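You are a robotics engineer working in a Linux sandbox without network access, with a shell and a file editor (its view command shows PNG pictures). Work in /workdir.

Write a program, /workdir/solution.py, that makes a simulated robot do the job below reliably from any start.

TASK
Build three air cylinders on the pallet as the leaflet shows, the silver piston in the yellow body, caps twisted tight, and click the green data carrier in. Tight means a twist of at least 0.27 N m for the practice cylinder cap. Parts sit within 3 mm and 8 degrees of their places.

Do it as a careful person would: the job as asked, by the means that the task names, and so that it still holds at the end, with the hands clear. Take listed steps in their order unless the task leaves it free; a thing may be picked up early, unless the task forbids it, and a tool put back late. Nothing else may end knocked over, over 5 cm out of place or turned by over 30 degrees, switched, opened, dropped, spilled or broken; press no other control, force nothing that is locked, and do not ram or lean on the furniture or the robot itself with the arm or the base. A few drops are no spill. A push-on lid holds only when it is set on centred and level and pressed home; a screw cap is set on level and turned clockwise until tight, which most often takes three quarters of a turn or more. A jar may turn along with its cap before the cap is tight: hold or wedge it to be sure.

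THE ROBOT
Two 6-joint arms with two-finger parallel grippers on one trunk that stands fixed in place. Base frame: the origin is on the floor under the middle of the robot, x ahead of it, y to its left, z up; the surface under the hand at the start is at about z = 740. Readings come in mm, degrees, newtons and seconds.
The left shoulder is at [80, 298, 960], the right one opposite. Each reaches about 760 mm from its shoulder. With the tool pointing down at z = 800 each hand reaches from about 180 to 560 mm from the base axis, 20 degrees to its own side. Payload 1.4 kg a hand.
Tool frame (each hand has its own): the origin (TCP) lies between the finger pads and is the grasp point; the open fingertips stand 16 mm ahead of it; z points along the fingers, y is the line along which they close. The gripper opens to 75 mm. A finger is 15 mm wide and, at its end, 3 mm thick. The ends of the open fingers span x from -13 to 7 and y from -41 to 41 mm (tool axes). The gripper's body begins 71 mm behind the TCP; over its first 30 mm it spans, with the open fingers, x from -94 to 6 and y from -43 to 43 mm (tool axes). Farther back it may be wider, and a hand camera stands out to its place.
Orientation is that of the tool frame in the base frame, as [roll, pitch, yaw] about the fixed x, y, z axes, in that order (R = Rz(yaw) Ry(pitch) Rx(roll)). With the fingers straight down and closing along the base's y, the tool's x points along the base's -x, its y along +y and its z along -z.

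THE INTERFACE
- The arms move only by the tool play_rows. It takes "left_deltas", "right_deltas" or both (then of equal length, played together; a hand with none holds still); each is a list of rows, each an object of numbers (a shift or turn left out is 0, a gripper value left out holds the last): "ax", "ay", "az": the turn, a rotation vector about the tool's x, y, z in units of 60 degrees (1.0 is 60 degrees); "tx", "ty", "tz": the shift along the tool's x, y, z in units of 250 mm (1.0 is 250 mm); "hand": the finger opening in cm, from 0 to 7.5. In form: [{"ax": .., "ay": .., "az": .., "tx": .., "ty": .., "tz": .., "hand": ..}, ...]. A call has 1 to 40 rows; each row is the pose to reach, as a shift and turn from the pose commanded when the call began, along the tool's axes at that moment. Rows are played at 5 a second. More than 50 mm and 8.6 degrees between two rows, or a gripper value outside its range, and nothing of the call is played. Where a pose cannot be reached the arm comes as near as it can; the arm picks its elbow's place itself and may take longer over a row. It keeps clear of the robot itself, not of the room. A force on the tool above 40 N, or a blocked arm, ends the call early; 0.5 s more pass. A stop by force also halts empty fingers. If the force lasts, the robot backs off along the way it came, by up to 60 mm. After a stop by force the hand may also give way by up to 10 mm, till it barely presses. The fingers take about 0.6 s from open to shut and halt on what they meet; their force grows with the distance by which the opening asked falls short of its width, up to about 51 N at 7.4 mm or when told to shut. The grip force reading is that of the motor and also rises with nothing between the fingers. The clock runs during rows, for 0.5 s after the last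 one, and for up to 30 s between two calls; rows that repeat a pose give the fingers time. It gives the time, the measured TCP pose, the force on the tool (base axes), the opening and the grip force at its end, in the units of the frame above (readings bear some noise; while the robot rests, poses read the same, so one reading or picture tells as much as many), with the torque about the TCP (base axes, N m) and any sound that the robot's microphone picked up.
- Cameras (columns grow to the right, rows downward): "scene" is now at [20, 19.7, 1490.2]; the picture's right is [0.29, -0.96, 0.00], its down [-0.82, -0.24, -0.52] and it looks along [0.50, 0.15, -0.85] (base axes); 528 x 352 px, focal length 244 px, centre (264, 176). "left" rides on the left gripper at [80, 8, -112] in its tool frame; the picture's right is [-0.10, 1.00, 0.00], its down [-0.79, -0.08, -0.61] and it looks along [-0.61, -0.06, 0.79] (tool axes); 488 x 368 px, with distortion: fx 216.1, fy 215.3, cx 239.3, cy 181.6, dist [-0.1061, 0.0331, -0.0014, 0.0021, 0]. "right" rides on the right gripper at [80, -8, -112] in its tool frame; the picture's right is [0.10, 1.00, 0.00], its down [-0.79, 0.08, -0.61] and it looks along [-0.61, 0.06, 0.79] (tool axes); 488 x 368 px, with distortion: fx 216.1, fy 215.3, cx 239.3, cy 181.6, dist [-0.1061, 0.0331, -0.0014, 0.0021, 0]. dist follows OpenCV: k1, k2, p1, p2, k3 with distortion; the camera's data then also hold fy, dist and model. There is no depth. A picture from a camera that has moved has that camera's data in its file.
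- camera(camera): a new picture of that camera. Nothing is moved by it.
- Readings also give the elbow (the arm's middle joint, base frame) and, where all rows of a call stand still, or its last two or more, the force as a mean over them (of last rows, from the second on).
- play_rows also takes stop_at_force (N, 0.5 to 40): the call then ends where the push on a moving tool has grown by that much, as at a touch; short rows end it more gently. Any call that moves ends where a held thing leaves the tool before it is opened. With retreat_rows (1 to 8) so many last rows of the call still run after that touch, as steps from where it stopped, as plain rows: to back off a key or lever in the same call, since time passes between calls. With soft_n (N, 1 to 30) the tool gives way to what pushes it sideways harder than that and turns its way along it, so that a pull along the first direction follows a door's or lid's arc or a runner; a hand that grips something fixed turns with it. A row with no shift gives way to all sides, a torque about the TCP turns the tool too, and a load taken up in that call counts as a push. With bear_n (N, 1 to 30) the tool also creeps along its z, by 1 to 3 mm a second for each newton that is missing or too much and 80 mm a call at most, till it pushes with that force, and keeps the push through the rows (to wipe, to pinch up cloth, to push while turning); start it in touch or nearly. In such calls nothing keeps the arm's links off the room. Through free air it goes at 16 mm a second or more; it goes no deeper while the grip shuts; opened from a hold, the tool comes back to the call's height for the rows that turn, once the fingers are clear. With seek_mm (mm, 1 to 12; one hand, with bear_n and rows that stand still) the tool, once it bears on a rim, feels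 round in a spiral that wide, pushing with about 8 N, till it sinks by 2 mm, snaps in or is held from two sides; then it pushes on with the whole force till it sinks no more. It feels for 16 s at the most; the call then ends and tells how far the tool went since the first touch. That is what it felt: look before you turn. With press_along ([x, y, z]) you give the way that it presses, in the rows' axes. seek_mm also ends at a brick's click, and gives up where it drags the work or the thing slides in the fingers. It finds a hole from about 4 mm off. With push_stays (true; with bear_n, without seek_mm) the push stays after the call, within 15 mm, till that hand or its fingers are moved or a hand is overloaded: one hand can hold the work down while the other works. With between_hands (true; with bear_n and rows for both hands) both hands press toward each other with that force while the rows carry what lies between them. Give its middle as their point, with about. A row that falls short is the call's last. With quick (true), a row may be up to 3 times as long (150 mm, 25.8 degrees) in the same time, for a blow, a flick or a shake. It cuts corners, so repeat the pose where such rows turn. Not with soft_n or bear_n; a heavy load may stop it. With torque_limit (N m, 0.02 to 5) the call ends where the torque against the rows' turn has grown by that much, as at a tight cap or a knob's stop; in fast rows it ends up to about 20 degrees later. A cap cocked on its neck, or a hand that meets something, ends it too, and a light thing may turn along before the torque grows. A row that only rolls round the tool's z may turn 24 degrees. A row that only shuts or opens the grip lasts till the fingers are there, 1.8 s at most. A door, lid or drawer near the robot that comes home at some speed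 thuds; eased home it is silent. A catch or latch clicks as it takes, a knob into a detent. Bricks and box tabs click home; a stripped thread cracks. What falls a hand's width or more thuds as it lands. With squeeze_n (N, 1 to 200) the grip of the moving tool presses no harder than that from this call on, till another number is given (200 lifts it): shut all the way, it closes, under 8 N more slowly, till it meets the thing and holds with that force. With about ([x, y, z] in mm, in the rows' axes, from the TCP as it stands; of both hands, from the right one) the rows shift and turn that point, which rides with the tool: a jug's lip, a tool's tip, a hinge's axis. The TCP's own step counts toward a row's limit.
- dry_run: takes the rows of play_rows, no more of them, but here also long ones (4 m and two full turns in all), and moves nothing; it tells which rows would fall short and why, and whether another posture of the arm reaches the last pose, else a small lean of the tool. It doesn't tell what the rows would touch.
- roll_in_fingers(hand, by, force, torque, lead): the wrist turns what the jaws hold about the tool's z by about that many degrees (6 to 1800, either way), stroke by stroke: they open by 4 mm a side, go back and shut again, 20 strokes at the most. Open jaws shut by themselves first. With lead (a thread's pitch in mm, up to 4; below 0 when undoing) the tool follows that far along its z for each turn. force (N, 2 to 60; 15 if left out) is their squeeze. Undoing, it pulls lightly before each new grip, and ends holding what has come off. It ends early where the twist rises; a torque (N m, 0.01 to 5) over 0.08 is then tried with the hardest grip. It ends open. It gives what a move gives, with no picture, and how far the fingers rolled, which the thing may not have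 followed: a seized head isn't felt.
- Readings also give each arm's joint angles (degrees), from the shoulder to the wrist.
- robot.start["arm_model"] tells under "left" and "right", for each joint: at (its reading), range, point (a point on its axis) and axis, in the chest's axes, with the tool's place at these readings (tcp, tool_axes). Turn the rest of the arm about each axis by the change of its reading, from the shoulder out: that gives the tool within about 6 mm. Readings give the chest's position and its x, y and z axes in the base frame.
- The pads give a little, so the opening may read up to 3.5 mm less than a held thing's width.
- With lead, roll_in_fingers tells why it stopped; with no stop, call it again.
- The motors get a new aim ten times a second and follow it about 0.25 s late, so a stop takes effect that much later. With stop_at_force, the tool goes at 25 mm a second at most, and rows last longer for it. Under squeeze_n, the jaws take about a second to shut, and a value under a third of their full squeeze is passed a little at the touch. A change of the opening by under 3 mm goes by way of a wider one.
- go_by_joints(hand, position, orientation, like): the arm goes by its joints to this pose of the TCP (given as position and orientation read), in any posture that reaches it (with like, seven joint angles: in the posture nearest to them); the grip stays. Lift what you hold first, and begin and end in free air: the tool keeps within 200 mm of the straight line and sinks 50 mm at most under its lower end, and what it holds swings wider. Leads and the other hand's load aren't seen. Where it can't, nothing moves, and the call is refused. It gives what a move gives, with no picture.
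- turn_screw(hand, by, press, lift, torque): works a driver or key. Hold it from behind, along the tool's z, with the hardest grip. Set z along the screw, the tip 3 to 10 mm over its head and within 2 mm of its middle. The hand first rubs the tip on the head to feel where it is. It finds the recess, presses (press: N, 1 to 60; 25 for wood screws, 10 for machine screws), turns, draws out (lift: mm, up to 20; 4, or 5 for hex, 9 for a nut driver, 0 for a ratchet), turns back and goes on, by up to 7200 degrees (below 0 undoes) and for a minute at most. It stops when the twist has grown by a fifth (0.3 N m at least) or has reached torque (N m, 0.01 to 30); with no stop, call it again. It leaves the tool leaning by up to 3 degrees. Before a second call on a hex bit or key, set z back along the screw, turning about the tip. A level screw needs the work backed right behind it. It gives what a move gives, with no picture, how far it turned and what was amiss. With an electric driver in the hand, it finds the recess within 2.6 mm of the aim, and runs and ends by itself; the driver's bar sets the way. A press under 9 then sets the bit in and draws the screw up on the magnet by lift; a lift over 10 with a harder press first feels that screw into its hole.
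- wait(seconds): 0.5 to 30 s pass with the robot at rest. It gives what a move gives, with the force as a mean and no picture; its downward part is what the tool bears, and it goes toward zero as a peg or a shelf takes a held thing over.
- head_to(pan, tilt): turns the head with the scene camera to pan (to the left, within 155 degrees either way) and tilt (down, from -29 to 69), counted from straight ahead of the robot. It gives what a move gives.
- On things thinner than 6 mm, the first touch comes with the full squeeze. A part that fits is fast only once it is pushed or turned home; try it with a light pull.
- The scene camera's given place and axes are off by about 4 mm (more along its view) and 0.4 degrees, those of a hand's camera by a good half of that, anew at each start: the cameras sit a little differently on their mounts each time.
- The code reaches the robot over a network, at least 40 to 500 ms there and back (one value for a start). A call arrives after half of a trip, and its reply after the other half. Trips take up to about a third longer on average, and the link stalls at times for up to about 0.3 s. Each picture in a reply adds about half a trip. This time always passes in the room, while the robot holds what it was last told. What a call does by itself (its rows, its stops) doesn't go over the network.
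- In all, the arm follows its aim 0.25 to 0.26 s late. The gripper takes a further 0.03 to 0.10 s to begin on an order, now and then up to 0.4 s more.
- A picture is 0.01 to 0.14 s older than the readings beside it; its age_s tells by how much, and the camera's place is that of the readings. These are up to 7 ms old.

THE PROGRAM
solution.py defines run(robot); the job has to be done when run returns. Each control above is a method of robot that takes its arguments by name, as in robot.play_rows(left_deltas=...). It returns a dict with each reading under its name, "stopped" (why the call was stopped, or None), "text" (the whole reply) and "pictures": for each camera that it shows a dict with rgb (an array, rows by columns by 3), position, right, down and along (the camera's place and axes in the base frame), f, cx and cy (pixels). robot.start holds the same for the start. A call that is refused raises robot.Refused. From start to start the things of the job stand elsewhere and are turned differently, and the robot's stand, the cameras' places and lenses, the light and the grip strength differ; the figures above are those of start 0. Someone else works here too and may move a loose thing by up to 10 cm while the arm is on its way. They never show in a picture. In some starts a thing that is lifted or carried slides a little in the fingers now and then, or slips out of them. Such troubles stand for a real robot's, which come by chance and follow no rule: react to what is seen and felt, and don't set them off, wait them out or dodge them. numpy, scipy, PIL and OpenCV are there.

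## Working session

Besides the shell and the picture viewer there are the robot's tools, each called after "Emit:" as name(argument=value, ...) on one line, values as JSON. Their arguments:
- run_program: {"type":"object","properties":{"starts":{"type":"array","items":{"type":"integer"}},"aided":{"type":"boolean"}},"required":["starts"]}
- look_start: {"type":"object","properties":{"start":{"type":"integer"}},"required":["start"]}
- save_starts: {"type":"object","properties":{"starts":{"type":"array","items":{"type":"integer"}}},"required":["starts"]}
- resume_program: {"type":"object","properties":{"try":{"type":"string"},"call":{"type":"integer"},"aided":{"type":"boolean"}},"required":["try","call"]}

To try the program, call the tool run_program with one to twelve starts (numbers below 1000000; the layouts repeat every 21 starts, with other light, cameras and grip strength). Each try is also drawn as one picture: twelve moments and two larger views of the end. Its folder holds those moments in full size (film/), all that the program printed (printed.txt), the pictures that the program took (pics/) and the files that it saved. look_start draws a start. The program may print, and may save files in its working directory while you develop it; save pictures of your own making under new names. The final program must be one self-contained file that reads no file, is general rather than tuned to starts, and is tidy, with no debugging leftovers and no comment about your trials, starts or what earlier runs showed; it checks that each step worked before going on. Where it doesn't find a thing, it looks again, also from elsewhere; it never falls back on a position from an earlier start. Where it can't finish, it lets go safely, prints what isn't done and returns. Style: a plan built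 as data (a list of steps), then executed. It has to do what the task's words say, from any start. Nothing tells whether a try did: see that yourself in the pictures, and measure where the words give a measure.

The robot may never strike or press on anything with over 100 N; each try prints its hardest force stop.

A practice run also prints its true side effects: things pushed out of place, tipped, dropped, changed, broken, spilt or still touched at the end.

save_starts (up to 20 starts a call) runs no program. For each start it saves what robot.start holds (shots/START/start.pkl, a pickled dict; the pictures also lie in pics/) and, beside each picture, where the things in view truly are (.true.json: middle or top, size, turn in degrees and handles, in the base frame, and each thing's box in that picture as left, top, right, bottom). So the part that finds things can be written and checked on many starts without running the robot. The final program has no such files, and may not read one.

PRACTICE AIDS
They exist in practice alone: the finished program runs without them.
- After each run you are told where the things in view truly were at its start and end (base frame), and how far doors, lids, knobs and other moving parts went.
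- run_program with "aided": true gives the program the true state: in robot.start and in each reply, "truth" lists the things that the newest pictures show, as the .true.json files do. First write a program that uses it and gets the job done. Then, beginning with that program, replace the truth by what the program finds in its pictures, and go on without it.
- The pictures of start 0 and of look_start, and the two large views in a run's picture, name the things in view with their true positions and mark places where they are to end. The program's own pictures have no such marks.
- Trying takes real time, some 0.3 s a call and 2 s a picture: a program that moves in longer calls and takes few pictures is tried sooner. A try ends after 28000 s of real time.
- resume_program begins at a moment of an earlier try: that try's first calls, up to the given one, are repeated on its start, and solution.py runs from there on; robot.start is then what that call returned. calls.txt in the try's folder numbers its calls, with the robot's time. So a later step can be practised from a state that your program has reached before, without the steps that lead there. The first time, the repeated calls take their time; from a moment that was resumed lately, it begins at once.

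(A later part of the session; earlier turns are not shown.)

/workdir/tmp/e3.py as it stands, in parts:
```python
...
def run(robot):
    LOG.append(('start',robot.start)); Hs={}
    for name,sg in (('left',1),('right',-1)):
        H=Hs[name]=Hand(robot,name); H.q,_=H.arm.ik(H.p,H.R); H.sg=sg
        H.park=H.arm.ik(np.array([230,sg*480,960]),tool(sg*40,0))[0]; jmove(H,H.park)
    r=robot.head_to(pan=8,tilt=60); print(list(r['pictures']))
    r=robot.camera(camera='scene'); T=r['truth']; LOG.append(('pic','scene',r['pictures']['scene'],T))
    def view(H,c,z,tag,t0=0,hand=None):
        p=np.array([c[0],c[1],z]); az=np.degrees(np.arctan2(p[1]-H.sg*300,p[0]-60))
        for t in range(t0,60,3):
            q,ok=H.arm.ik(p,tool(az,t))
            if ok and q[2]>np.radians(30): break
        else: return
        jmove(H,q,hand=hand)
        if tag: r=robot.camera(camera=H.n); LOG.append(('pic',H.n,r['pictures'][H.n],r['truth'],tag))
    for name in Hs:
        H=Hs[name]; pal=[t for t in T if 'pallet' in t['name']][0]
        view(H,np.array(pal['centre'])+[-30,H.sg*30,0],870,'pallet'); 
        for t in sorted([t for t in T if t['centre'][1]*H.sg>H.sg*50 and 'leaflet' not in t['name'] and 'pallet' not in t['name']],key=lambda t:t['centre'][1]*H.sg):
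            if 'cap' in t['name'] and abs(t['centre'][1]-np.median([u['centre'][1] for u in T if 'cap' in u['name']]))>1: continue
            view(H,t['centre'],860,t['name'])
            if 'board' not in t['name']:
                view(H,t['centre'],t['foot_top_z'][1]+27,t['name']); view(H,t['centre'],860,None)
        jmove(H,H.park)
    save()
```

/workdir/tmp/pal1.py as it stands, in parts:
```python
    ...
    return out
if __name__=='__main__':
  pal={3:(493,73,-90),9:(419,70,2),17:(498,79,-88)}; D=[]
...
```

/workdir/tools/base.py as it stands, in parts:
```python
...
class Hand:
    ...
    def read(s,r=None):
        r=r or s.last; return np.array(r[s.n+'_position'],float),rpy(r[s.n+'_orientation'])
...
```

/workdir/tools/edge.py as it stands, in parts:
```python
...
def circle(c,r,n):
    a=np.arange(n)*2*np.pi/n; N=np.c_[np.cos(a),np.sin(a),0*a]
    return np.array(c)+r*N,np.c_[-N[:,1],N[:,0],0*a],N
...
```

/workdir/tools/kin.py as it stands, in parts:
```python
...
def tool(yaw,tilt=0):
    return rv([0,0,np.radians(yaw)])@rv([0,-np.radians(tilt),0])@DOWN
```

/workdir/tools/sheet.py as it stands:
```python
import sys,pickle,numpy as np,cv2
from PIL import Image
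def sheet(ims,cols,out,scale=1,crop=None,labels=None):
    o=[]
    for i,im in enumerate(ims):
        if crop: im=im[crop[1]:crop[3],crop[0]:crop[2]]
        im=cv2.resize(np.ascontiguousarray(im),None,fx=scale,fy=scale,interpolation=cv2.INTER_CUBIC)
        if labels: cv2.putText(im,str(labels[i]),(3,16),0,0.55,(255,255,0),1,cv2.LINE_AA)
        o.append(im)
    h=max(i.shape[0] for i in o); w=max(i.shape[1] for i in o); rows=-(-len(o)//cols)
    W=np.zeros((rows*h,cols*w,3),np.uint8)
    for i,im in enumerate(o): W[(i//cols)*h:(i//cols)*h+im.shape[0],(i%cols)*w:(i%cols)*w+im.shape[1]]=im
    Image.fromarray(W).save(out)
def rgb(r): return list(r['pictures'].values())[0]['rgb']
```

```bash
cd /workdir; mkdir -p src; cat > src/a_base.py <<'E'
"""Builds three air cylinders on the pallet and clicks the data carrier in.

Lengths are in mm and angles in radians unless a name says otherwise. One Gaussian belief holds
the errors of both arms and of the cameras together with the pose of every thing; each picture
sharpens it by fitting the things' edges. The job itself is the list PLAN at the end of the file.
"""
from dataclasses import dataclass, field

import cv2
import numpy as np
from scipy.spatial.transform import Rotation

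DEG = np.pi / 180
UP = np.array([0.0, 0.0, 1.0])
TABLE = 740.0


class Trouble(Exception):
    """A step did not work out."""


# ---------------------------------------------------------------- geometry

def rot(vector):
    return Rotation.from_rotvec(vector).as_matrix()


def turn_of(matrix):
    return Rotation.from_matrix(matrix).as_rotvec()


def norm(v):
    return np.linalg.norm(v, axis=-1)


def unit(v):
    v = np.asarray(v, float)
    return v / (norm(v)[..., None] + 1e-12)


def wrap(angle):
    return (angle + np.pi) % (2 * np.pi) - np.pi


def lean_of(axis):
    """The angle between an axis and the vertical."""
    return np.arccos(np.clip(axis[2], -1, 1))


def turn_between(a, b):
    """The shortest rotation that takes direction a to direction b."""
    cross = np.cross(a, b)
    return rot(unit(cross) * np.arctan2(norm(cross), a @ b))


def tool_axes(yaw, tilt):
    """Fingers down and closing across the heading yaw; tilt swings their tips along it."""
    return rot(UP * yaw) @ rot([0, -tilt, 0]) @ np.diag([-1.0, 1.0, -1.0])


def carried(twists, arm):
    """Twists (6 x n: shift, turn) taken about a point that lies arm away."""
    return np.vstack([twists[:3] + np.cross(twists[3:].T, arm).T, twists[3:]])


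def turned(axes, twists):
    return np.vstack([axes @ twists[:3], axes @ twists[3:]])


class Belief:
    """A Gaussian over named blocks of unknowns."""

    def __init__(self):
        self.mean, self.cov, self.place = np.zeros(0), np.zeros((0, 0)), {}

    def __getitem__(self, key):
        return self.mean[self.place[key]]

    def put(self, key, mean, sigma):
        """Starts a block afresh; sigma is a list of deviations or a covariance."""
        if key not in self.place:
            self.place[key] = slice(len(self.mean), len(self.mean) + len(mean))
            self.mean, self.cov = np.pad(self.mean, (0, len(mean))), np.pad(self.cov, (0, len(mean)))
        self.fade(key, 0.0, sigma)
        self.mean[self.place[key]] = mean

    def fade(self, key, keep, sigma):
        """Lets a block forget: keep is the share of it that stays."""
        at = self.place[key]
        self.mean[at] *= keep
        self.cov[at] *= keep
        self.cov[:, at] *= keep
        self.loosen(key, sigma, 1 - keep ** 2)

    def loosen(self, key, sigma, share=1.0):
        at, sigma = self.place[key], np.asarray(sigma, float)
        self.cov[at, at] += share * (sigma if sigma.ndim == 2 else np.diag(sigma ** 2))

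    def derive(self, key, mean, slopes):
        """Makes a block a linear function of what is believed now."""
        at, cross = self.place[key], slopes @ self.cov
        own = cross @ slopes.T
        self.cov[at], self.cov[:, at] = cross, cross.T
        self.cov[at, at] = own
        self.mean[at] = mean

    def slopes(self, parts):
        """One matrix over all unknowns from the matrices of single blocks."""
        matrix = np.zeros((len(next(iter(parts.values()))), len(self.mean)))
        for key, part in parts.items():
            matrix[:, self.place[key]] += part
        return matrix

    def spread(self, slopes):
        return slopes @ self.cov @ slopes.T

    def learn(self, slopes, miss, noise):
        """Takes in that slopes @ (truth - mean) was measured as miss, with covariance noise."""
        gain = self.cov @ slopes.T @ np.linalg.inv(self.spread(slopes) + noise)
        self.mean += gain @ miss
        self.cov -= gain @ slopes @ self.cov
        self.cov = (self.cov + self.cov.T) / 2


E
cat > src/b_arm.py <<'E'
# ---------------------------------------------------------------- the arms

JOINTS = [0, 1, 3, 4, 5, 6]
MIDDLE = np.array([0, 40, 80, 60, 90, 0]) * DEG
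FRICTION = np.array([[0.40, 1.55, 0.60, 1.15, 1.0, 0.85], [0.40, 1.85, 1.20, 1.15, 1.0, 0.85]]) * DEG
STIFFNESS = np.array([80, 80, 80, 10, 10, 10]) * 1000.0
PLAY = 0.12 * DEG
# How the true joint angles differ from their readings: offset, scale, sag and wind-up.
JOINT_ERROR = np.array([[0, 0, 0, 0, 0, 0], [0, 0, 0, 0, 0, 0], [0, 0, 0, 0.4, 0.2, 0],
                        [-0.14, -0.04, -0.02, -0.03, -0.11, -0.06]])
JOINT_DOUBT = np.array([[1.5, 1.2, 1.5, 1.8, 1.8, 2.0], [1.4, 1.2, 0.8, 0.7, 0.6, 0.3], [0, 0.1, 0.1, 0.4, 0.3, 0],
                        [0.03] * 6])
# Errors of the build: the mounting's shift and lean, link lengths, skew of the axes.
BUILD_DOUBT = np.r_[6, 6, 3, 0.9 * DEG, 0.9 * DEG, [2.5] * 3, [1.5] * 3, [0.2 * DEG] * 10]
WOBBLE = np.r_[np.array([0.05, 0.06, 0.08, 0.08, 0.08, 0.08]) * DEG, 0.6, 0.6, 0.6]
MOUNT_DOUBT = np.r_[2.3, 2.0, 2.3, [0.25 * DEG] * 3]


class Arm:
    """One arm: its kinematics, what is believed of its errors, and moves that allow for friction."""

    def __init__(self, robot, belief, name):
        self.robot, self.belief, self.name = robot, belief, name
        self.side = 1 if name == "left" else -1
        model, chest = robot.start["arm_model"][name], np.array(robot.start["chest position"])
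        self.zero = np.array(model["at"])[JOINTS] * DEG
        self.limits = np.array(model["range"])[JOINTS] * DEG
        self.points, self.axes = np.array(model["point"])[JOINTS] + chest, unit(np.array(model["axis"])[JOINTS])
        self.tool = np.array(model["tcp"]) + chest, rot(turn_of(np.array(model["tool_axes"]).T))
        belief.put((name, "joints"), JOINT_ERROR.ravel(), JOINT_DOUBT.ravel())
        for key, doubt in (("build", BUILD_DOUBT), ("wobble", WOBBLE), ("mount", MOUNT_DOUBT)):
            belief.put((name, key), 0 * doubt, doubt)
        self.q, self.slack, self.lag = self.zero, np.zeros(6), FRICTION.copy()
        self.take(robot.start)
        self.aim, self.opening, self.held = self.q, self.width, None
        place, axes = self.chain(self.q)[:2]
        eye, sight = camera_pose(robot.start["pictures"][name])
        self.mount = axes.T @ (eye - place), axes.T @ sight

    # -- kinematics

    def chain(self, q):
        """The tool's place and axes, and each joint's point and axis, at joint angles q."""
        turns = rot(self.axes * (q - self.zero)[:, None])
        axes, shift, points, directions = np.eye(3), np.zeros(3), [], []
        for point, axis, turn in zip(self.points, self.axes, turns):
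            points.append(axes @ point + shift)
            directions.append(axes @ axis)
            axes, shift = axes @ turn, shift + axes @ (point - turn @ point)
        return axes @ self.tool[0] + shift, axes @ self.tool[1], np.array(points), np.array(directions)

    def jacobian(self, q):
        place, axes, points, directions = self.chain(q)
        return place, axes, np.vstack([np.cross(directions, place - points).T, directions.T])

    def solve(self, place, axes, seed=None):
        """Joint angles for a pose of the model's tool, and whether they reach it."""
        q = self.facing(place) if seed is None else seed
        weight = np.r_[1, 1, 1, 200, 200, 200]
        for _ in range(30):
            at, now, slopes = self.jacobian(q)
            miss, slopes = np.r_[place - at, turn_of(axes @ now.T)] * weight, slopes * weight[:, None]
            if norm(miss) < 0.02:
                break
            step = np.linalg.solve(slopes.T @ slopes + 9 * np.eye(6), slopes.T @ miss)
            q = np.clip(q + step * min(1, 0.4 / abs(step).max()), *self.limits.T)
        return q, norm(miss) < 0.5

    def heading(self, place):
        """The direction from the shoulder to a place."""
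        return np.arctan2(*(place[:2] - self.points[0, :2])[::-1])

    def facing(self, place):
        return MIDDLE + np.r_[self.heading(place) * self.axes[0, 2], np.zeros(5)]

    def true_pose(self, q=None, with_slopes=False):
        """Where the tool is believed truly to be at readings q, and how that hangs on the belief."""
        here = q is None
        q = self.q if here else q
        place, _, points, directions = self.chain(q)
        masses = [1.2, 0.9, 0.4, 0.4, 0.8]
        centres = [points[1:3].mean(0), points[2:4].mean(0), points[3], points[4], 0.6 * points[5] + 0.4 * place]
        borne = np.array([[1, 1, 1, 1, 1]] * 2 + [[0, 1, 1, 1, 1], [0, 0, 0, 1, 1]] + [[0, 0, 0, 0, 1]] * 2) * masses
        weight = (np.cross(borne @ centres - borne.sum(1)[:, None] * points, -9.81e-3 * UP) * directions).sum(1)
        causes = np.array([np.ones(6), q - MIDDLE, weight, here * (self.aim - q) / DEG]) * DEG
        wobble, joints = self.belief[self.name, "wobble"], self.belief[self.name, "joints"].reshape(4, 6)
        error = (causes * joints).sum(0) + wobble[:6]
        error[0] -= here * PLAY * self.slack[0]
        place, axes, points, directions = self.chain(q + error)
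        shifts = np.vstack([np.eye(3), unit(np.diff(points, axis=0)[1:4]), directions[4],
                            np.cross(directions[4], directions[3]), np.cross(directions[4], directions[5])])
        across = unit(np.cross(directions[1:], np.diff(points, axis=0)))
        skews = np.vstack([np.eye(3)[:2], across, np.cross(across, directions[1:])])
        pivots = np.vstack([points[[0, 0]], points[1:], points[1:]])
        shifts, skews = np.hstack([shifts, 0 * shifts]), np.hstack([np.cross(skews, place - pivots), skews])
        build = np.vstack([shifts[:3], skews[:2], shifts[3:], skews[2:]]).T
        twist = build @ self.belief[self.name, "build"]
        pose = place + twist[:3] + wobble[6:], rot(twist[3:]) @ axes
        if not with_slopes:
            return pose
        moves = np.vstack([np.cross(directions, place - points).T, directions.T])
        return pose + (self.belief.slopes({(self.name, "joints"): np.hstack([moves * cause for cause in causes]),
                                           (self.name, "build"): build,
                                           (self.name, "wobble"): np.hstack([moves, np.eye(6, 3)])}),)

    def joints_for(self, place, axes, seed=None):
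        """The readings at which the tool truly has this pose, and whether the arm reaches it."""
        q = self.solve(place, axes, seed)[0] if seed is None else seed
        for _ in range(3):
            (true_place, true_axes), (model_place, model_axes) = self.true_pose(q), self.chain(q)[:2]
            q, reached = self.solve(place - true_place + model_place, axes @ true_axes.T @ model_axes, q)
        return q, reached

    # -- readings

    def moved_to(self, q):
        step = q - self.q
        self.slack = np.clip(self.slack + step / PLAY, -1, 1)
        self.belief.fade((self.name, "wobble"), np.exp(-np.sqrt(norm(step) / 2)), WOBBLE)
        self.q = q

    def take(self, reply):
        axes = Rotation.from_euler("xyz", reply[self.name + "_orientation"], degrees=True).as_matrix()
        seed = np.array(reply[self.name + "_joint angles"])[JOINTS] * DEG
        self.moved_to(self.solve(np.array(reply[self.name + "_position"]), axes, seed)[0])
        self.width = reply[self.name + "_gripper_width"]
        self.force = np.array(reply[self.name + "_contact_force"])
        self.reply = reply

    def take_camera(self, picture):
        eye, sight = camera_pose(picture)
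        axes = sight @ self.mount[1].T
        self.moved_to(self.solve(eye - axes @ self.mount[0], axes, self.q)[0])

    # -- moving

    def rows(self, aims):
        """The commanded joint angles aims as poses, filled in so that no step is too long."""
        poses, last = [self.chain(self.aim)[:2]], self.aim
        for aim in aims:
            place, axes = self.chain(aim)[:2]
            count = int(max(norm(place - poses[-1][0]) / 45, norm(turn_of(axes @ poses[-1][1].T)) / (8 * DEG))) + 1
            for share in np.arange(1, count + 1) / count:
                q = last + (aim - last) * share
                poses.append(self.chain(q)[:2] + (q,))
            last = aim
        return poses[1:]

    def play(self, aims, opening=None, **options):
        """Commands a series of joint angles. The reply tells whether the call was stopped."""
        poses = self.rows([np.clip(aim, *self.limits.T) for aim in aims])
        self.opening = self.opening if opening is None else opening
        for first in range(0, len(poses), 40):
            origin, frame = self.chain(self.aim)[:2]
            rows = [dict(zip(("tx", "ty", "tz", "ax", "ay", "az"),
                             np.r_[frame.T @ (place - origin) / 250, turn_of(frame.T @ axes) / (60 * DEG)].tolist()))
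                    for place, axes, _ in poses[first:first + 40]]
            if opening is not None:
                rows = [dict(row, hand=float(opening) / 10) for row in rows]
            reply = self.robot.play_rows(**{self.name + "_deltas": rows}, **options)
            self.aim = poses[first:first + 40][-1][2]
            self.take(reply)
            if reply["stopped"]:
                break
        return reply

    def pulling(self, direction):
        """How far the command must lead each joint to move it in the given direction."""
        return np.where(direction > 0, self.lag[0], -self.lag[1]) * abs(direction)

    def follow(self, path, opening=None, **options):
        """Moves through a series of readings, leading each joint by its friction."""
        start, last, lead, aims = self.q, self.q, self.aim - self.q, []
        direction = np.zeros(6)
        for q in path:
            step = q - last
            direction = np.where(abs(step) > 0.02 * DEG, np.sign(step), direction)
            lead = np.where(direction != 0, self.pulling(direction), lead)
            aims.append(q + lead)
            last = q
        reply = self.play(aims + aims[-1:], opening, **options)
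        return reply

    def line(self, place, axes, step=30.0):
        """Readings along the straight way from the tool's true pose to another."""
        origin, frame = self.true_pose(self.q)
        turn = turn_of(axes @ frame.T)
        count = int(max(norm(place - origin) / step, norm(turn) / (6 * DEG))) + 1
        path = [self.q]
        for share in np.arange(1, count + 1) / count:
            path.append(self.joints_for(origin + (place - origin) * share, rot(turn * share) @ frame, path[-1])[0])
        return path[1:]


E
cat > src/c_view.py <<'E'
# ---------------------------------------------------------------- pictures

GREY = np.ones(3) / 3
EITHER = np.zeros(3)
LENS_DOUBT = np.array([0.006, 1.0, 1.0])
# A finger as x, thickness and z in the tool's axes.
FINGER = np.array([(6, 0, 17), (-6, 0, 17), (6, 3, 17), (-6, 3, 17), (9, 4, -5), (-20, 4, -5), (11, 15, -40),
                   (-45, 15, -40), (12, 0, -66), (-62, 0, -62), (12, 22, -64), (-62, 22, -62)], float)


def camera_pose(picture):
    return np.array(picture["position"], float), rot(turn_of(np.array([picture[k] for k in ("right", "down", "along")]).T))


def sample(image, pixels):
    """The image's values at pixel places of any shape."""
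    flat = pixels.reshape(-1, 2).astype(np.float32)
    flat = np.pad(flat, ((0, -len(flat) % 512), (0, 0))).reshape(-1, 512, 2)
    values = cv2.remap(image, flat, None, cv2.INTER_LINEAR, borderMode=cv2.BORDER_REPLICATE)
    return values.reshape((-1,) + image.shape[2:])[:pixels.size // 2].reshape(pixels.shape[:-1] + image.shape[2:])


class View:
    """A picture with its camera, which is the scene's or rides on an arm."""

    def __init__(self, picture, belief, arm=None):
        self.rgb, self.belief, self.arm = np.asarray(picture["rgb"]), belief, arm
        self.given = camera_pose(picture)
        self.focal = np.array([picture["f"], picture.get("fy", picture["f"])])
        self.centre, self.dist = np.array([picture["cx"], picture["cy"]]), np.array(picture.get("dist", np.zeros(5)))
        self.hidden = np.ones(self.rgb.shape[:2], np.float32)
        self.hidden[3:-3, 3:-3] = 0
        if arm:
            self.hide_gripper()
        image = cv2.GaussianBlur(self.rgb.astype(np.float32), (0, 0), 0.7)
        self.image = image / np.float32(self.table_colour(image))
        self.slopes = {}

    def table_colour(self, image):
        """The commonest pale grey of the picture, which stands for white."""
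        pixels = image[self.hidden == 0][::7]
        pixels = pixels[(pixels.min(1) > 0.7 * pixels.max(1)) & (pixels.mean(1) > 45)]
        return np.median(pixels, axis=0) if len(pixels) > 50 else np.full(3, 128.0)

    def hide_gripper(self):
        mask = np.zeros(self.hidden.shape, np.uint8)
        eye, sight, _ = self.pose(self.arm)
        for side in (1, -1):
            pixels = self.pixels((FINGER * [1, side, 1] + [0, side * self.arm.width / 2, 0] - eye) @ sight)
            cv2.fillConvexPoly(mask, cv2.convexHull(np.int32(pixels.round())), 1)
        cv2.fillConvexPoly(mask, np.int32([(88, 240), (402, 240), (350, 368), (135, 368)]), 1)
        self.hidden = np.maximum(self.hidden, cv2.dilate(mask, np.ones((7, 7), np.uint8)))

    def pose(self, holder=None):
        """The camera's place, axes and their slopes: in the base frame, or in that of its own tool."""
        if self.arm is None:
            error = self.belief["scene"]
            return self.given[0] + error[:3], rot(error[3:]) @ self.given[1], self.belief.slopes({"scene": np.eye(6)})
        error, slopes = self.belief[self.arm.name, "mount"], self.belief.slopes({(self.arm.name, "mount"): np.eye(6)})
        eye, sight = self.arm.mount[0] + error[:3], rot(error[3:]) @ self.arm.mount[1]
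        if holder is self.arm:
            return eye, sight, slopes
        place, axes, tool_slopes = self.arm.true_pose(with_slopes=True)
        return place + axes @ eye, axes @ sight, carried(tool_slopes, axes @ eye) + turned(axes, slopes)

    def pixels(self, points):
        """Where points given in the camera's axes fall in the picture."""
        depth = np.maximum(points[..., 2], 1)
        x, y = np.clip(points[..., 0] / depth, -2, 2), np.clip(points[..., 1] / depth, -2, 2)
        k1, k2, p1, p2, k3 = self.dist
        r2 = x * x + y * y
        scale = 1 + r2 * (k1 + r2 * (k2 + r2 * k3))
        return self.centre + self.focal * np.stack([x * scale + 2 * p1 * x * y + p2 * (r2 + 2 * x * x),
                                                    y * scale + p1 * (r2 + 2 * y * y) + 2 * p2 * x * y], -1)

    def project(self, points):
        eye, sight, _ = self.pose()
        return self.pixels((np.asarray(points, float) - eye) @ sight)

    def relative(self, thing):
        """A thing's place and axes in the camera's axes, and their slopes."""
        own = thing.holder is not None and thing.holder is self.arm
        eye, sight, camera_slopes = self.pose(thing.holder if own else None)
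        place, axes, slopes = thing.local_pose() if own else thing.pose(with_slopes=True)
        return (place - eye) @ sight, sight.T @ axes, turned(sight.T, slopes - carried(camera_slopes, place - eye))

    def gradient(self, blur):
        if blur not in self.slopes:
            image = cv2.GaussianBlur(self.image, (0, 0), blur)
            self.slopes[blur] = [cv2.Sobel(image, -1, *order) * (blur + 0.7) / 8 for order in ((1, 0), (0, 1))]
        return self.slopes[blur]


@dataclass
class Edges:
    """Points on a thing's edges, in its own axes. The picture's value along colour rises toward side."""
    points: np.ndarray
    tangents: np.ndarray
    sides: np.ndarray
    colours: np.ndarray

    @staticmethod
    def join(parts):
        return Edges(*(np.vstack([getattr(part, key) for part in parts]) for key in Edges.__annotations__))

    def __getitem__(self, which):
        return Edges(*(getattr(self, key)[which] for key in Edges.__annotations__))

    def in_picture(self, view, place, axes):
        """The points' pixels, and the edges' directions and normals there."""
        pixels, ahead, aside = (view.pixels((self.points + 0.3 * way) @ axes.T + place)
                                for way in (0, self.tangents, self.sides))
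        along = unit(ahead - pixels)
        normals = along[:, ::-1] * [-1, 1]
        return pixels, along, normals * np.where(((aside - pixels) * normals).sum(1) < 0, -1, 1)[:, None]


def ring(centre, radius, count, outward, colour):
    angles = np.arange(count) * 2 * np.pi / count
    out = np.c_[np.cos(angles), np.sin(angles), 0 * angles]
    return Edges(centre + radius * out, np.cross(UP, out), outward * out, np.tile(colour, (count, 1)))


def stroke(a, b, count, side, colour):
    a, b = np.array(a, float), np.array(b, float)
    return Edges(a + (b - a) * ((np.arange(count) + 0.5) / count)[:, None],
                 *(np.tile(v, (count, 1)) for v in (unit(b - a), unit(side), colour)))


def strength(change, colours):
    """How strongly a change of colour speaks for an edge of the expected kind."""
    return np.where(colours.any(-1), (change * colours).sum(-1), norm(change) / np.sqrt(3))


def find_edges(view, edges, place, axes, reach):
    """For each point the nearest clear edge across it: its pixel, the normal and a weight."""
    pixels, along, normals = edges.in_picture(view, place, axes)
    steps = np.arange(-reach - 1, reach + 1.01, 0.5)
    grid = (pixels[:, None, None] + steps[:, None, None] * normals[:, None, None]
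            + np.array([-1, 0, 1])[:, None] * along[:, None, None])
    values = sample(view.image, grid).mean(2)
    rise, steps = strength(values[:, 2:] - values[:, :-2], edges.colours[:, None]), steps[2:-2]
    before, here, after = rise[:, :-2], rise[:, 1:-1], rise[:, 2:]
    merit = (here >= before) * (here > after) * np.sqrt(np.maximum(here, 0)) * np.exp(-0.8 * (steps / reach) ** 2)
    best = np.arange(len(pixels)), merit.argmax(1)
    offset = steps[best[1]] + 0.25 * (before - after)[best] / np.minimum((before - 2 * here + after)[best], -1e-6)
    found = pixels + normals * np.where(merit[best] > 0, offset, 0)[:, None]
    return found, normals, np.clip((here[best] - 0.005) / 0.025, 0, 1) * (merit[best] > 0)


def scatter(view, edges, place, axes, spread, count):
    """A few promising twists of a thing, picked from many that its spread allows."""
    edges = edges[::max(1, len(edges.points) // 90)]
    pixels, along, normals = edges.in_picture(view, place, axes)
    values, vectors = np.linalg.eigh(spread)
    root = vectors * np.sqrt(np.maximum(values, 0))
    effect = pixel_slopes(view, edges.points @ axes.T, place).reshape(-1, 6) @ root / np.sqrt(len(pixels))
    sizes = np.linalg.svd(effect, compute_uv=False)
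    if sizes[0] < 1.0:
        return [np.zeros(6)]
    number = int(np.clip(30 * np.prod(np.maximum(sizes * 1.6, 1)), 200, 12000))
    draws = np.random.default_rng(0).normal(size=(number, 6)) * 1.3
    twists = draws @ root.T
    spots = view.pixels(np.einsum("kij,nj->kni", rot(twists[:, 3:]), edges.points @ axes.T) + place + twists[:, None, :3])
    dx, dy = (sample(image, spots) for image in view.gradient(1.0 if number < 3000 else 1.8))
    across = strength(dx * normals[:, :1] + dy * normals[:, 1:], edges.colours)
    lengthwise = norm(dx * along[:, :1] + dy * along[:, 1:]) / np.sqrt(3)
    merit = ((across - lengthwise) / (abs(across) + lengthwise + 0.02) * (1 - sample(view.hidden, spots))).mean(1)
    merit -= 0.002 * (draws ** 2).sum(1)
    picks = []
    for _ in range(count):
        best = merit.argmax()
        picks.append(twists[best])
        merit[norm(spots - spots[best]).mean(1) < 3] = -9
    return picks


def pixel_slopes(view, arms, place):
    """How the pixels of points (arms from place, in the camera's axes) move with a twist about place."""
    base = view.pixels(arms + place)
    by_shift = np.stack([view.pixels(arms + place + 0.01 * step) - base for step in np.eye(3)], -1) / 0.01
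    return np.concatenate([by_shift, np.cross(arms[:, None], by_shift)], -1)


@dataclass
class Match:
    """A thing fitted to a picture: the twist from where it was believed, and how good the fit is."""
    twist: np.ndarray
    information: np.ndarray
    pull: np.ndarray
    quality: float
    count: int
    surprise: float


def refine(view, edges, place, axes, spread, twist, reaches=(4, 3, 2, 2)):
    """Fits the edges to the picture, starting from a twist and held by the spread."""
    prior = np.linalg.inv(spread + np.diag([1e-4] * 3 + [1e-9] * 3))
    for reach in reaches:
        now = place + twist[:3], rot(twist[3:]) @ axes
        found, normals, weights = find_edges(view, edges, *now, reach)
        seen = sample(view.hidden, found) < 0.1
        arms = edges.points @ now[1].T
        slopes = np.einsum("ni,nij->nj", normals, pixel_slopes(view, arms, now[0]))
        target = ((found - view.pixels(arms + now[0])) * normals).sum(1) + slopes @ twist
        for _ in range(4):
            miss = target - slopes @ twist
            trust = seen * weights / (1 + (miss / (0.3 * reach)) ** 2) / (0.5 + seen.sum() / 200)
            information, pull = slopes.T @ (slopes * trust[:, None]), slopes.T @ (trust * target)
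            twist = np.linalg.solve(information + prior, pull)
    agreement = weights * np.exp(-0.5 * ((target - slopes @ twist) / 0.8) ** 2)
    return Match(twist, information, pull, agreement[seen].sum() / (seen.sum() + 3), seen.sum(), twist @ prior @ twist)


E
cat > src/d_things.py <<'E'
# ---------------------------------------------------------------- the things

@dataclass
class Plate:
    """A flat carrier with round pockets (x, y, radius); its origin lies on the table."""
    half: tuple
    top: float
    pockets: list
    colour: np.ndarray = field(default_factory=lambda: EITHER)
    base: tuple = None
    label: tuple = None

    def edges(self, eye):
        parts = [ring(np.array([x, y, self.top - 0.5]), r, int(10 + 1.1 * r), 1, GREY) for x, y, r in self.pockets]
        for out in np.array([(1.0, 0, 0), (-1, 0, 0), (0, 1, 0), (0, -1, 0)]):
            def side(half, height, toward, colour):
                middle, run = out * (*half, 0) + height * UP, np.cross(UP, out) * (half[0] - 11, half[1] - 11, 0)
                return stroke(middle - run, middle + run, int(norm(run) / 4), toward, colour)
            facing = eye @ out > abs(out[:2]) @ self.half + 15
            parts.append(side(self.half, self.top, -out, GREY if facing else self.colour))
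            if facing and self.base:
                parts += [side(self.base[:2], 0, -UP, GREY), side(self.half, self.base[2], UP, GREY)]
            elif facing:
                parts.append(side(self.half, 0, -UP, EITHER))
        if self.label:
            x0, x1, y0, y1 = self.label
            corners = np.array([(x0, y0, self.top), (x1, y0, self.top), (x1, y1, self.top), (x0, y1, self.top)])
            for a, b in zip(corners, np.roll(corners, -1, 0)):
                gap = 1.5 * unit(b - a)
                parts.append(stroke(a + gap, b - gap, int(norm(b - a) / 4) + 1, np.cross(UP, b - a), GREY))
        return Edges.join(parts)

    def contains(self, points, margin=0.0):
        return ((abs(points[..., :2]) < np.add(self.half, margin)).all(-1)
                & (points[..., 2] < self.top + margin) & (points[..., 2] > -margin))

    @property
    def radius(self):
        return norm(np.array(self.half))


@dataclass
class Round:
    """A part made of tubes (inner radius, outer radius, foot, top) about its z axis."""
    tubes: list
    rims: list
    colour: np.ndarray = field(default_factory=lambda: EITHER)

    def edges(self, eye):
        parts = [ring(z * UP, r, int(12 + 1.3 * r), outward, colour) for r, z, outward, colour in self.rims]
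        toward = unit(eye * [1, 1, 0])
        for _, r, foot, top in self.tubes:
            near = r / max(norm(eye[:2]), r + 1)
            if top - foot > 6 and norm(eye[:2]) > 0.3 * abs(eye[2] - top) + r:
                for sign in (1, -1):
                    out = toward * near + sign * np.cross(UP, toward) * np.sqrt(1 - near ** 2)
                    parts.append(stroke(r * out + (foot + 1) * UP, r * out + (top - 1) * UP, int((top - foot) / 3), -out, self.colour))
        edges = Edges.join(parts)
        rays = edges.points[:, None] + unit(eye - edges.points)[:, None] * np.arange(2.0, 60, 1.5)[:, None]
        return edges[~self.contains(rays, -0.25).any(1)]

    def contains(self, points, margin=0.0):
        r, z = norm(points[..., :2]), points[..., 2]
        return np.any([(r > (inner - margin if inner else -1)) & (r < outer + margin) & (z > foot - margin) & (z < top + margin)
                       for inner, outer, foot, top in self.tubes], axis=0)

    @property
    def radius(self):
        return max(tube[1] for tube in self.tubes)

    @property
    def top(self):
        return max(tube[3] for tube in self.tubes)


class Fingers:
    """The outline of a hand's fingers, which shows how its camera sits."""

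    def __init__(self, arm):
        self.holder, self.shape = arm, self

    def local_pose(self):
        return np.zeros(3), np.eye(3), np.zeros((6, len(self.holder.belief.mean)))

    def edges(self, eye):
        lines = [((-7.4, 0, 13), (-41.1, 0, -37), 14, (-1, 0, 0.6)), ((7, 2.7, 12), (8, 3.7, 2), 4, (0, 1, 0)),
                 ((9, 4.2, -10), (10, 13.05, -36), 10, (0, 1, 0)), ((10, 16, -42), (11, 20.7, -58), 8, (0, 1, 0)),
                 ((4.5, 0.5, 17.6), (4.5, 2.5, 17.6), 2, (0.3, 0, 1))]
        gap = np.array([0, self.holder.width / 2, 0])
        return Edges.join([stroke((a + gap) * flip, (b + gap) * flip, count, side * flip, GREY)
                           for a, b, count, side in lines for flip in np.array([(1, 1, 1), (1, -1, 1)])])


class Thing:
    """A thing and its believed pose: in the base frame, or in that of the tool that holds it."""

    def __init__(self, belief, name, shape):
        self.belief, self.name, self.shape = belief, name, shape
        self.holder, self.axes, self.known = None, np.eye(3), False
        belief.put(self, np.zeros(6), np.zeros(6))

    def put(self, place, axes, sigma):
        self.axes, self.known = axes, True
        self.belief.put(self, np.r_[place, 0, 0, 0], sigma)

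    def local_pose(self):
        values = self.belief[self]
        return values[:3].copy(), rot(values[3:]) @ self.axes, self.belief.slopes({self: np.eye(6)})

    def pose(self, with_slopes=False):
        if self.holder is None and not with_slopes:
            values = self.belief[self]
            return values[:3].copy(), rot(values[3:]) @ self.axes
        place, axes, slopes = self.local_pose()
        if self.holder:
            origin, frame, tool_slopes = self.holder.true_pose(with_slopes=True)
            slopes = turned(frame, slopes) + carried(tool_slopes, frame @ place)
            place, axes = origin + frame @ place, frame @ axes
        return (place, axes, slopes) if with_slopes else (place, axes)

    def contains(self, points, margin=0.0):
        place, axes = self.pose()
        return self.shape.contains((points - place) @ axes, margin)


def body(colour, bore):
    return Round([(20, 24, 0, 30), (bore, bore + 2.5, 0, 24), (0, 24, 0, 4)],
                 [(24, 30, -1, EITHER), (20, 30, 1, GREY), (24, 0, -1, EITHER)], colour)


def piston(colour, radius):
    return Round([(0, radius, 0, 4), (0, 4.5, 4, 28)], [(radius, 0, -1, colour), (radius, 4, -1, colour), (4.5, 28, -1, colour)], colour)


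RED, YELLOW, BLUE, GREEN = np.array([(1, -0.5, -0.5), (0.5, 0.5, -1), (-0.7, -0.2, 0.9), (-0.6, 1, -0.4)])
PALLET = Plate((108, 58), 26, [(x, 14, 25.5) for x in (-76, 0, 76)] + [(0, -40, 6.3)],
               base=(110, 60, 13), label=(27.6, 75.1, -48.9, -34.6))
SHELL_BOARD = Plate((110, 80), 14, [(x, -42, 25.3) for x in (-76, 0, 76)])
PISTON_BOARD = Plate((100, 80), 14, [(x, y, r) for x in (-74, 0, 74) for y, r in ((-50, 12.3), (0, 11))] + [(0, 50, 7)], GREY)
SHAPES = {
    "pallet": PALLET, "shell board": SHELL_BOARD, "piston board": PISTON_BOARD,
    "red body": body(RED, 12.5), "yellow body": body(YELLOW, 11), "white body": body(EITHER, 12.5),
    "black piston": piston(-GREY, 11.5), "silver piston": piston(EITHER, 10),
    "spring": Round([(0, 10, 0, 20)], [(10, 0, -1, EITHER), (10, 20, -1, EITHER)]),
    "cap": Round([(5.5, 24, 7, 12), (15, 19.5, 0, 7)], [(24, 12, -1, EITHER), (24, 7, -1, EITHER), (5.5, 12, 1, EITHER)], BLUE),
    "carrier": Round([(0, 10, 7, 19), (0, 6, 0, 7)], [(10, 19, -1, EITHER), (10, 7, -1, EITHER)], GREEN),
}


def visible_edges(view, thing, place, axes, others):
    """The thing's edges that nothing hides from the camera."""
    edges = thing.shape.edges(-place @ axes)
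    if isinstance(thing, Fingers):
        return edges
    eye, sight, _ = view.pose()
    points = (edges.points @ axes.T + place) @ sight.T + eye
    rays = points[:, None] + unit(eye - points)[:, None] * np.r_[3:30:3.0, 30:130:6.0][:, None]
    clear = np.ones(len(points), bool)
    for other in others:
        if other is not thing and other.known:
            clear &= ~other.contains(rays, 0.0 if isinstance(other.shape, Plate) else 1.5).any(1)
    return edges[clear]


def match(view, thing, others=()):
    """The best fit of a thing to the picture near where it is believed; None if too little shows."""
    place, axes, slopes = view.relative(thing)
    if place[2] < 20:
        return None
    spread = view.belief.spread(slopes)
    edges = visible_edges(view, thing, place, axes, others)
    if len(edges.points) < 12:
        return None
    fits = [refine(view, edges, place, axes, spread, twist) for twist in scatter(view, edges, place, axes, spread, 4)]
    best = max(fits, key=lambda fit: fit.quality * np.sqrt(fit.count) * (1 - 0.003 * fit.surprise))
    edges = visible_edges(view, thing, place + best.twist[:3], rot(best.twist[3:]) @ axes, others)
    if len(edges.points) < 12:
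        return None
    best = refine(view, edges, place, axes, spread, best.twist, (2.5, 2))
    return best if best.count >= 12 else None


def adopt(view, thing, fit):
    """Takes a fit into the belief."""
    belief, (place, axes, slopes) = view.belief, view.relative(thing)
    before = belief.mean.copy()
    for _ in range(3 if norm(fit.twist[3:]) > DEG else 1):
        now, turn, slopes = view.relative(thing)
        linear = np.r_[now - place, turn_of(turn @ axes.T)] - slopes @ (belief.mean - before)
        blend = belief.cov @ slopes.T @ np.linalg.inv(np.eye(6) + fit.information @ belief.spread(slopes))
        belief.mean = before + blend @ (fit.pull - fit.information @ linear)
    belief.cov -= blend @ fit.information @ slopes @ belief.cov
    belief.cov = (belief.cov + belief.cov.T) / 2


E
cat > tools/rep.py <<'E'
import sys,pickle,glob,time
sys.path.insert(0,'/workdir/tools')
for f in sorted(glob.glob('/workdir/src/[a-d]_*.py')): exec(compile(open(f).read(),f,'exec'))
from sheet import *
np.set_printoptions(precision=2,suppress=True,linewidth=200)
NM={'practice pallet':'pallet','cylinder shell board':'shell board','piston and spring board':'piston board','practice cylinder cap':'cap','data carrier':'carrier','practice spring':'spring'}
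def short(n): return NM.get(n,n.replace('practice ','').replace('cylinder ',''))
class Fake:
    def __init__(s,st): s.start=st
def overlay(view,things,others=(),k=3):
    im=cv2.resize(view.rgb,None,fx=k,fy=k,interpolation=cv2.INTER_CUBIC)
    for t in things:
        p,a,_=view.relative(t)
        if p[2]<20: continue
        e=visible_edges(view,t,p,a,others)
        if len(e.points)==0: continue
        for u in e.in_picture(view,p,a)[0]:
            if isinstance(t,Fingers) or sample(view.hidden,u[None])[0]<.1: cv2.circle(im,tuple(int(v) for v in (u+.5)*k),1,(255,0,255),-1)
    return im
def replay(path,verbose=False):
    L=pickle.load(open(path,'rb')); B=Belief(); rb=Fake(L[0][1]); arms={h:Arm(rb,B,h) for h in('left','right')}; B.put('scene',np.zeros(6),np.r_[4,4,4,[.4*DEG]*3])
    for h,a in arms.items():
        v=View(rb.start['pictures'][h],B,a); v.hidden*=0; F=Fingers(a); f=match(v,F); adopt(v,F,f)
        if verbose: print(h,'fingers',round(f.quality,2),B[h,'mount'][:3])
    T={}
    for e in [('pic',0,0,rb.start['truth'])]+L:
        if e[0]=='pic' and len(e)>3:
            for t in e[3]: T.setdefault((t['name'],tuple(t['centre'])),t)
    things=[]
    for t in T.values():
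        n=short(t['name'])
        if n in SHAPES and not(isinstance(SHAPES[n],Plate) and any(x.name==n for x in things)):
            th=Thing(B,n,SHAPES[n]); th.t=t; c=np.array(t['centre'])
            if t['tilt']: ax=rot(UP*t['yaw']*DEG)@rot([np.pi/2,0,0]); c=c-ax[:,2]*10
            else: ax=rot(UP*t['yaw']*DEG); c[2]=t['foot_top_z'][0]
            th.put(c,ax,[.3,.3,.05,0,0,.3*DEG*isinstance(th.shape,Plate)]); things.append(th)
    for e in L:
        if e[0]=='j': a=arms[e[1]]; a.aim=e[2]; a.take(e[3])
        if e[0]=='pic':
            a=arms.get(e[1])
            if a: a.take_camera(e[2])
            v=View(e[2],B,a); o=''
            for th in things:
                if isinstance(th.shape,Plate):
                    p=v.relative(th)[0]
                    if a and norm(p)>380: continue
                    f=match(v,th,things)
                    if f and f.count>50:
                        o+=' %s q%.2f n%d s%.0f %s'%(th.name[:6],f.quality,f.count,f.surprise,f.twist[:3])
                        if f.quality>.5 and f.surprise<40: adopt(v,th,f)
            if verbose: print(e[1],e[4][:12] if len(e)>4 else '',o)
            yield v,things,e
if __name__=='__main__':
    t=time.time()
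    for v,th,e in replay(sys.argv[1],True): pass
    print(time.time()-t)
E
python3 tools/rep.py runs/006_start13/log.pkl
```

```text
left fingers 0.88 [-2.84 -0.52  1.9 ]
right fingers 0.81 [ 2.6  -0.17 -1.9 ]
scene   pallet q0.65 n303 s4 [-7.17 -9.25  2.93] piston q0.65 n252 s4 [ 0.98  2.28 -4.06] shell  q0.65 n219 s4 [-0.51  2.41 -1.16]
left pallet  pallet q0.81 n237 s4 [-0.67 -2.44  3.34] shell  q0.75 n122 s17 [ 1.09  2.83 -6.98]
left data carrier  piston q0.69 n118 s18 [ 0.29  5.26 -8.32]
left data carrier  piston q0.71 n102 s4 [-1.04 -2.89 -0.81]
left black practi  pallet q0.84 n227 s6 [0.33 6.45 1.66]
left black practi  pallet q0.93 n160 s4 [-0.28  2.04 -0.09]
left red practice  pallet q0.94 n134 s7 [-3.5  -0.43  0.13]
left red practice  pallet q0.92 n69 s1 [-0.46 -0.4  -0.28] shell  q0.64 n87 s14 [ 0.6  -1.79 -3.23]
left white practi  pallet q0.87 n153 s8 [-2.99 -4.69  0.68] shell  q0.62 n116 s22 [ 3.01  0.13 -3.97]
left white practi  pallet q0.85 n105 s3 [-1.17 -0.52  0.24] shell  q0.64 n82 s9 [ 1.43 -0.23 -1.29]
left cylinder she  shell  q0.78 n139 s11 [1.75 0.09 3.9 ]
left practice cyl  shell  q0.74 n62 s2 [0.78 0.08 0.36]
left practice cyl  shell  q0.77 n70 s6 [ 0.06 -0.83  1.19]
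left yellow pract  shell  q0.87 n78 s4 [1.68 0.37 0.93]
left yellow pract  shell  q0.85 n80 s2 [-0.24 -0.93  0.41]
right pallet  pallet q0.88 n273 s5 [-2.77 -1.72  5.43]
right silver pract  pallet q0.92 n147 s3 [2.59 1.12 0.09] piston q0.77 n177 s51 [  2.29  -2.28 -11.95]
right silver pract  pallet q0.86 n65 s2 [-0.44  1.27 -1.05] piston q0.69 n151 s49 [ 2.19 -3.22 -9.45]
right practice spr  piston q0.63 n120 s9 [-6.84 -4.38 -6.01]
right practice spr  piston q0.56 n55 s2 [-1.02 -0.81 -1.19]
right practice spr  piston q0.64 n179 s5 [ 1.77 -1.22 -0.79]
right practice spr  piston q0.59 n93 s2 [-0.97  0.72 -0.3 ]
right black practi  piston q0.75 n219 s5 [ 1.81 -1.63 -1.54]
right black practi  piston q0.76 n172 s2 [0.75 0.79 0.34]
7.408792972564697
```

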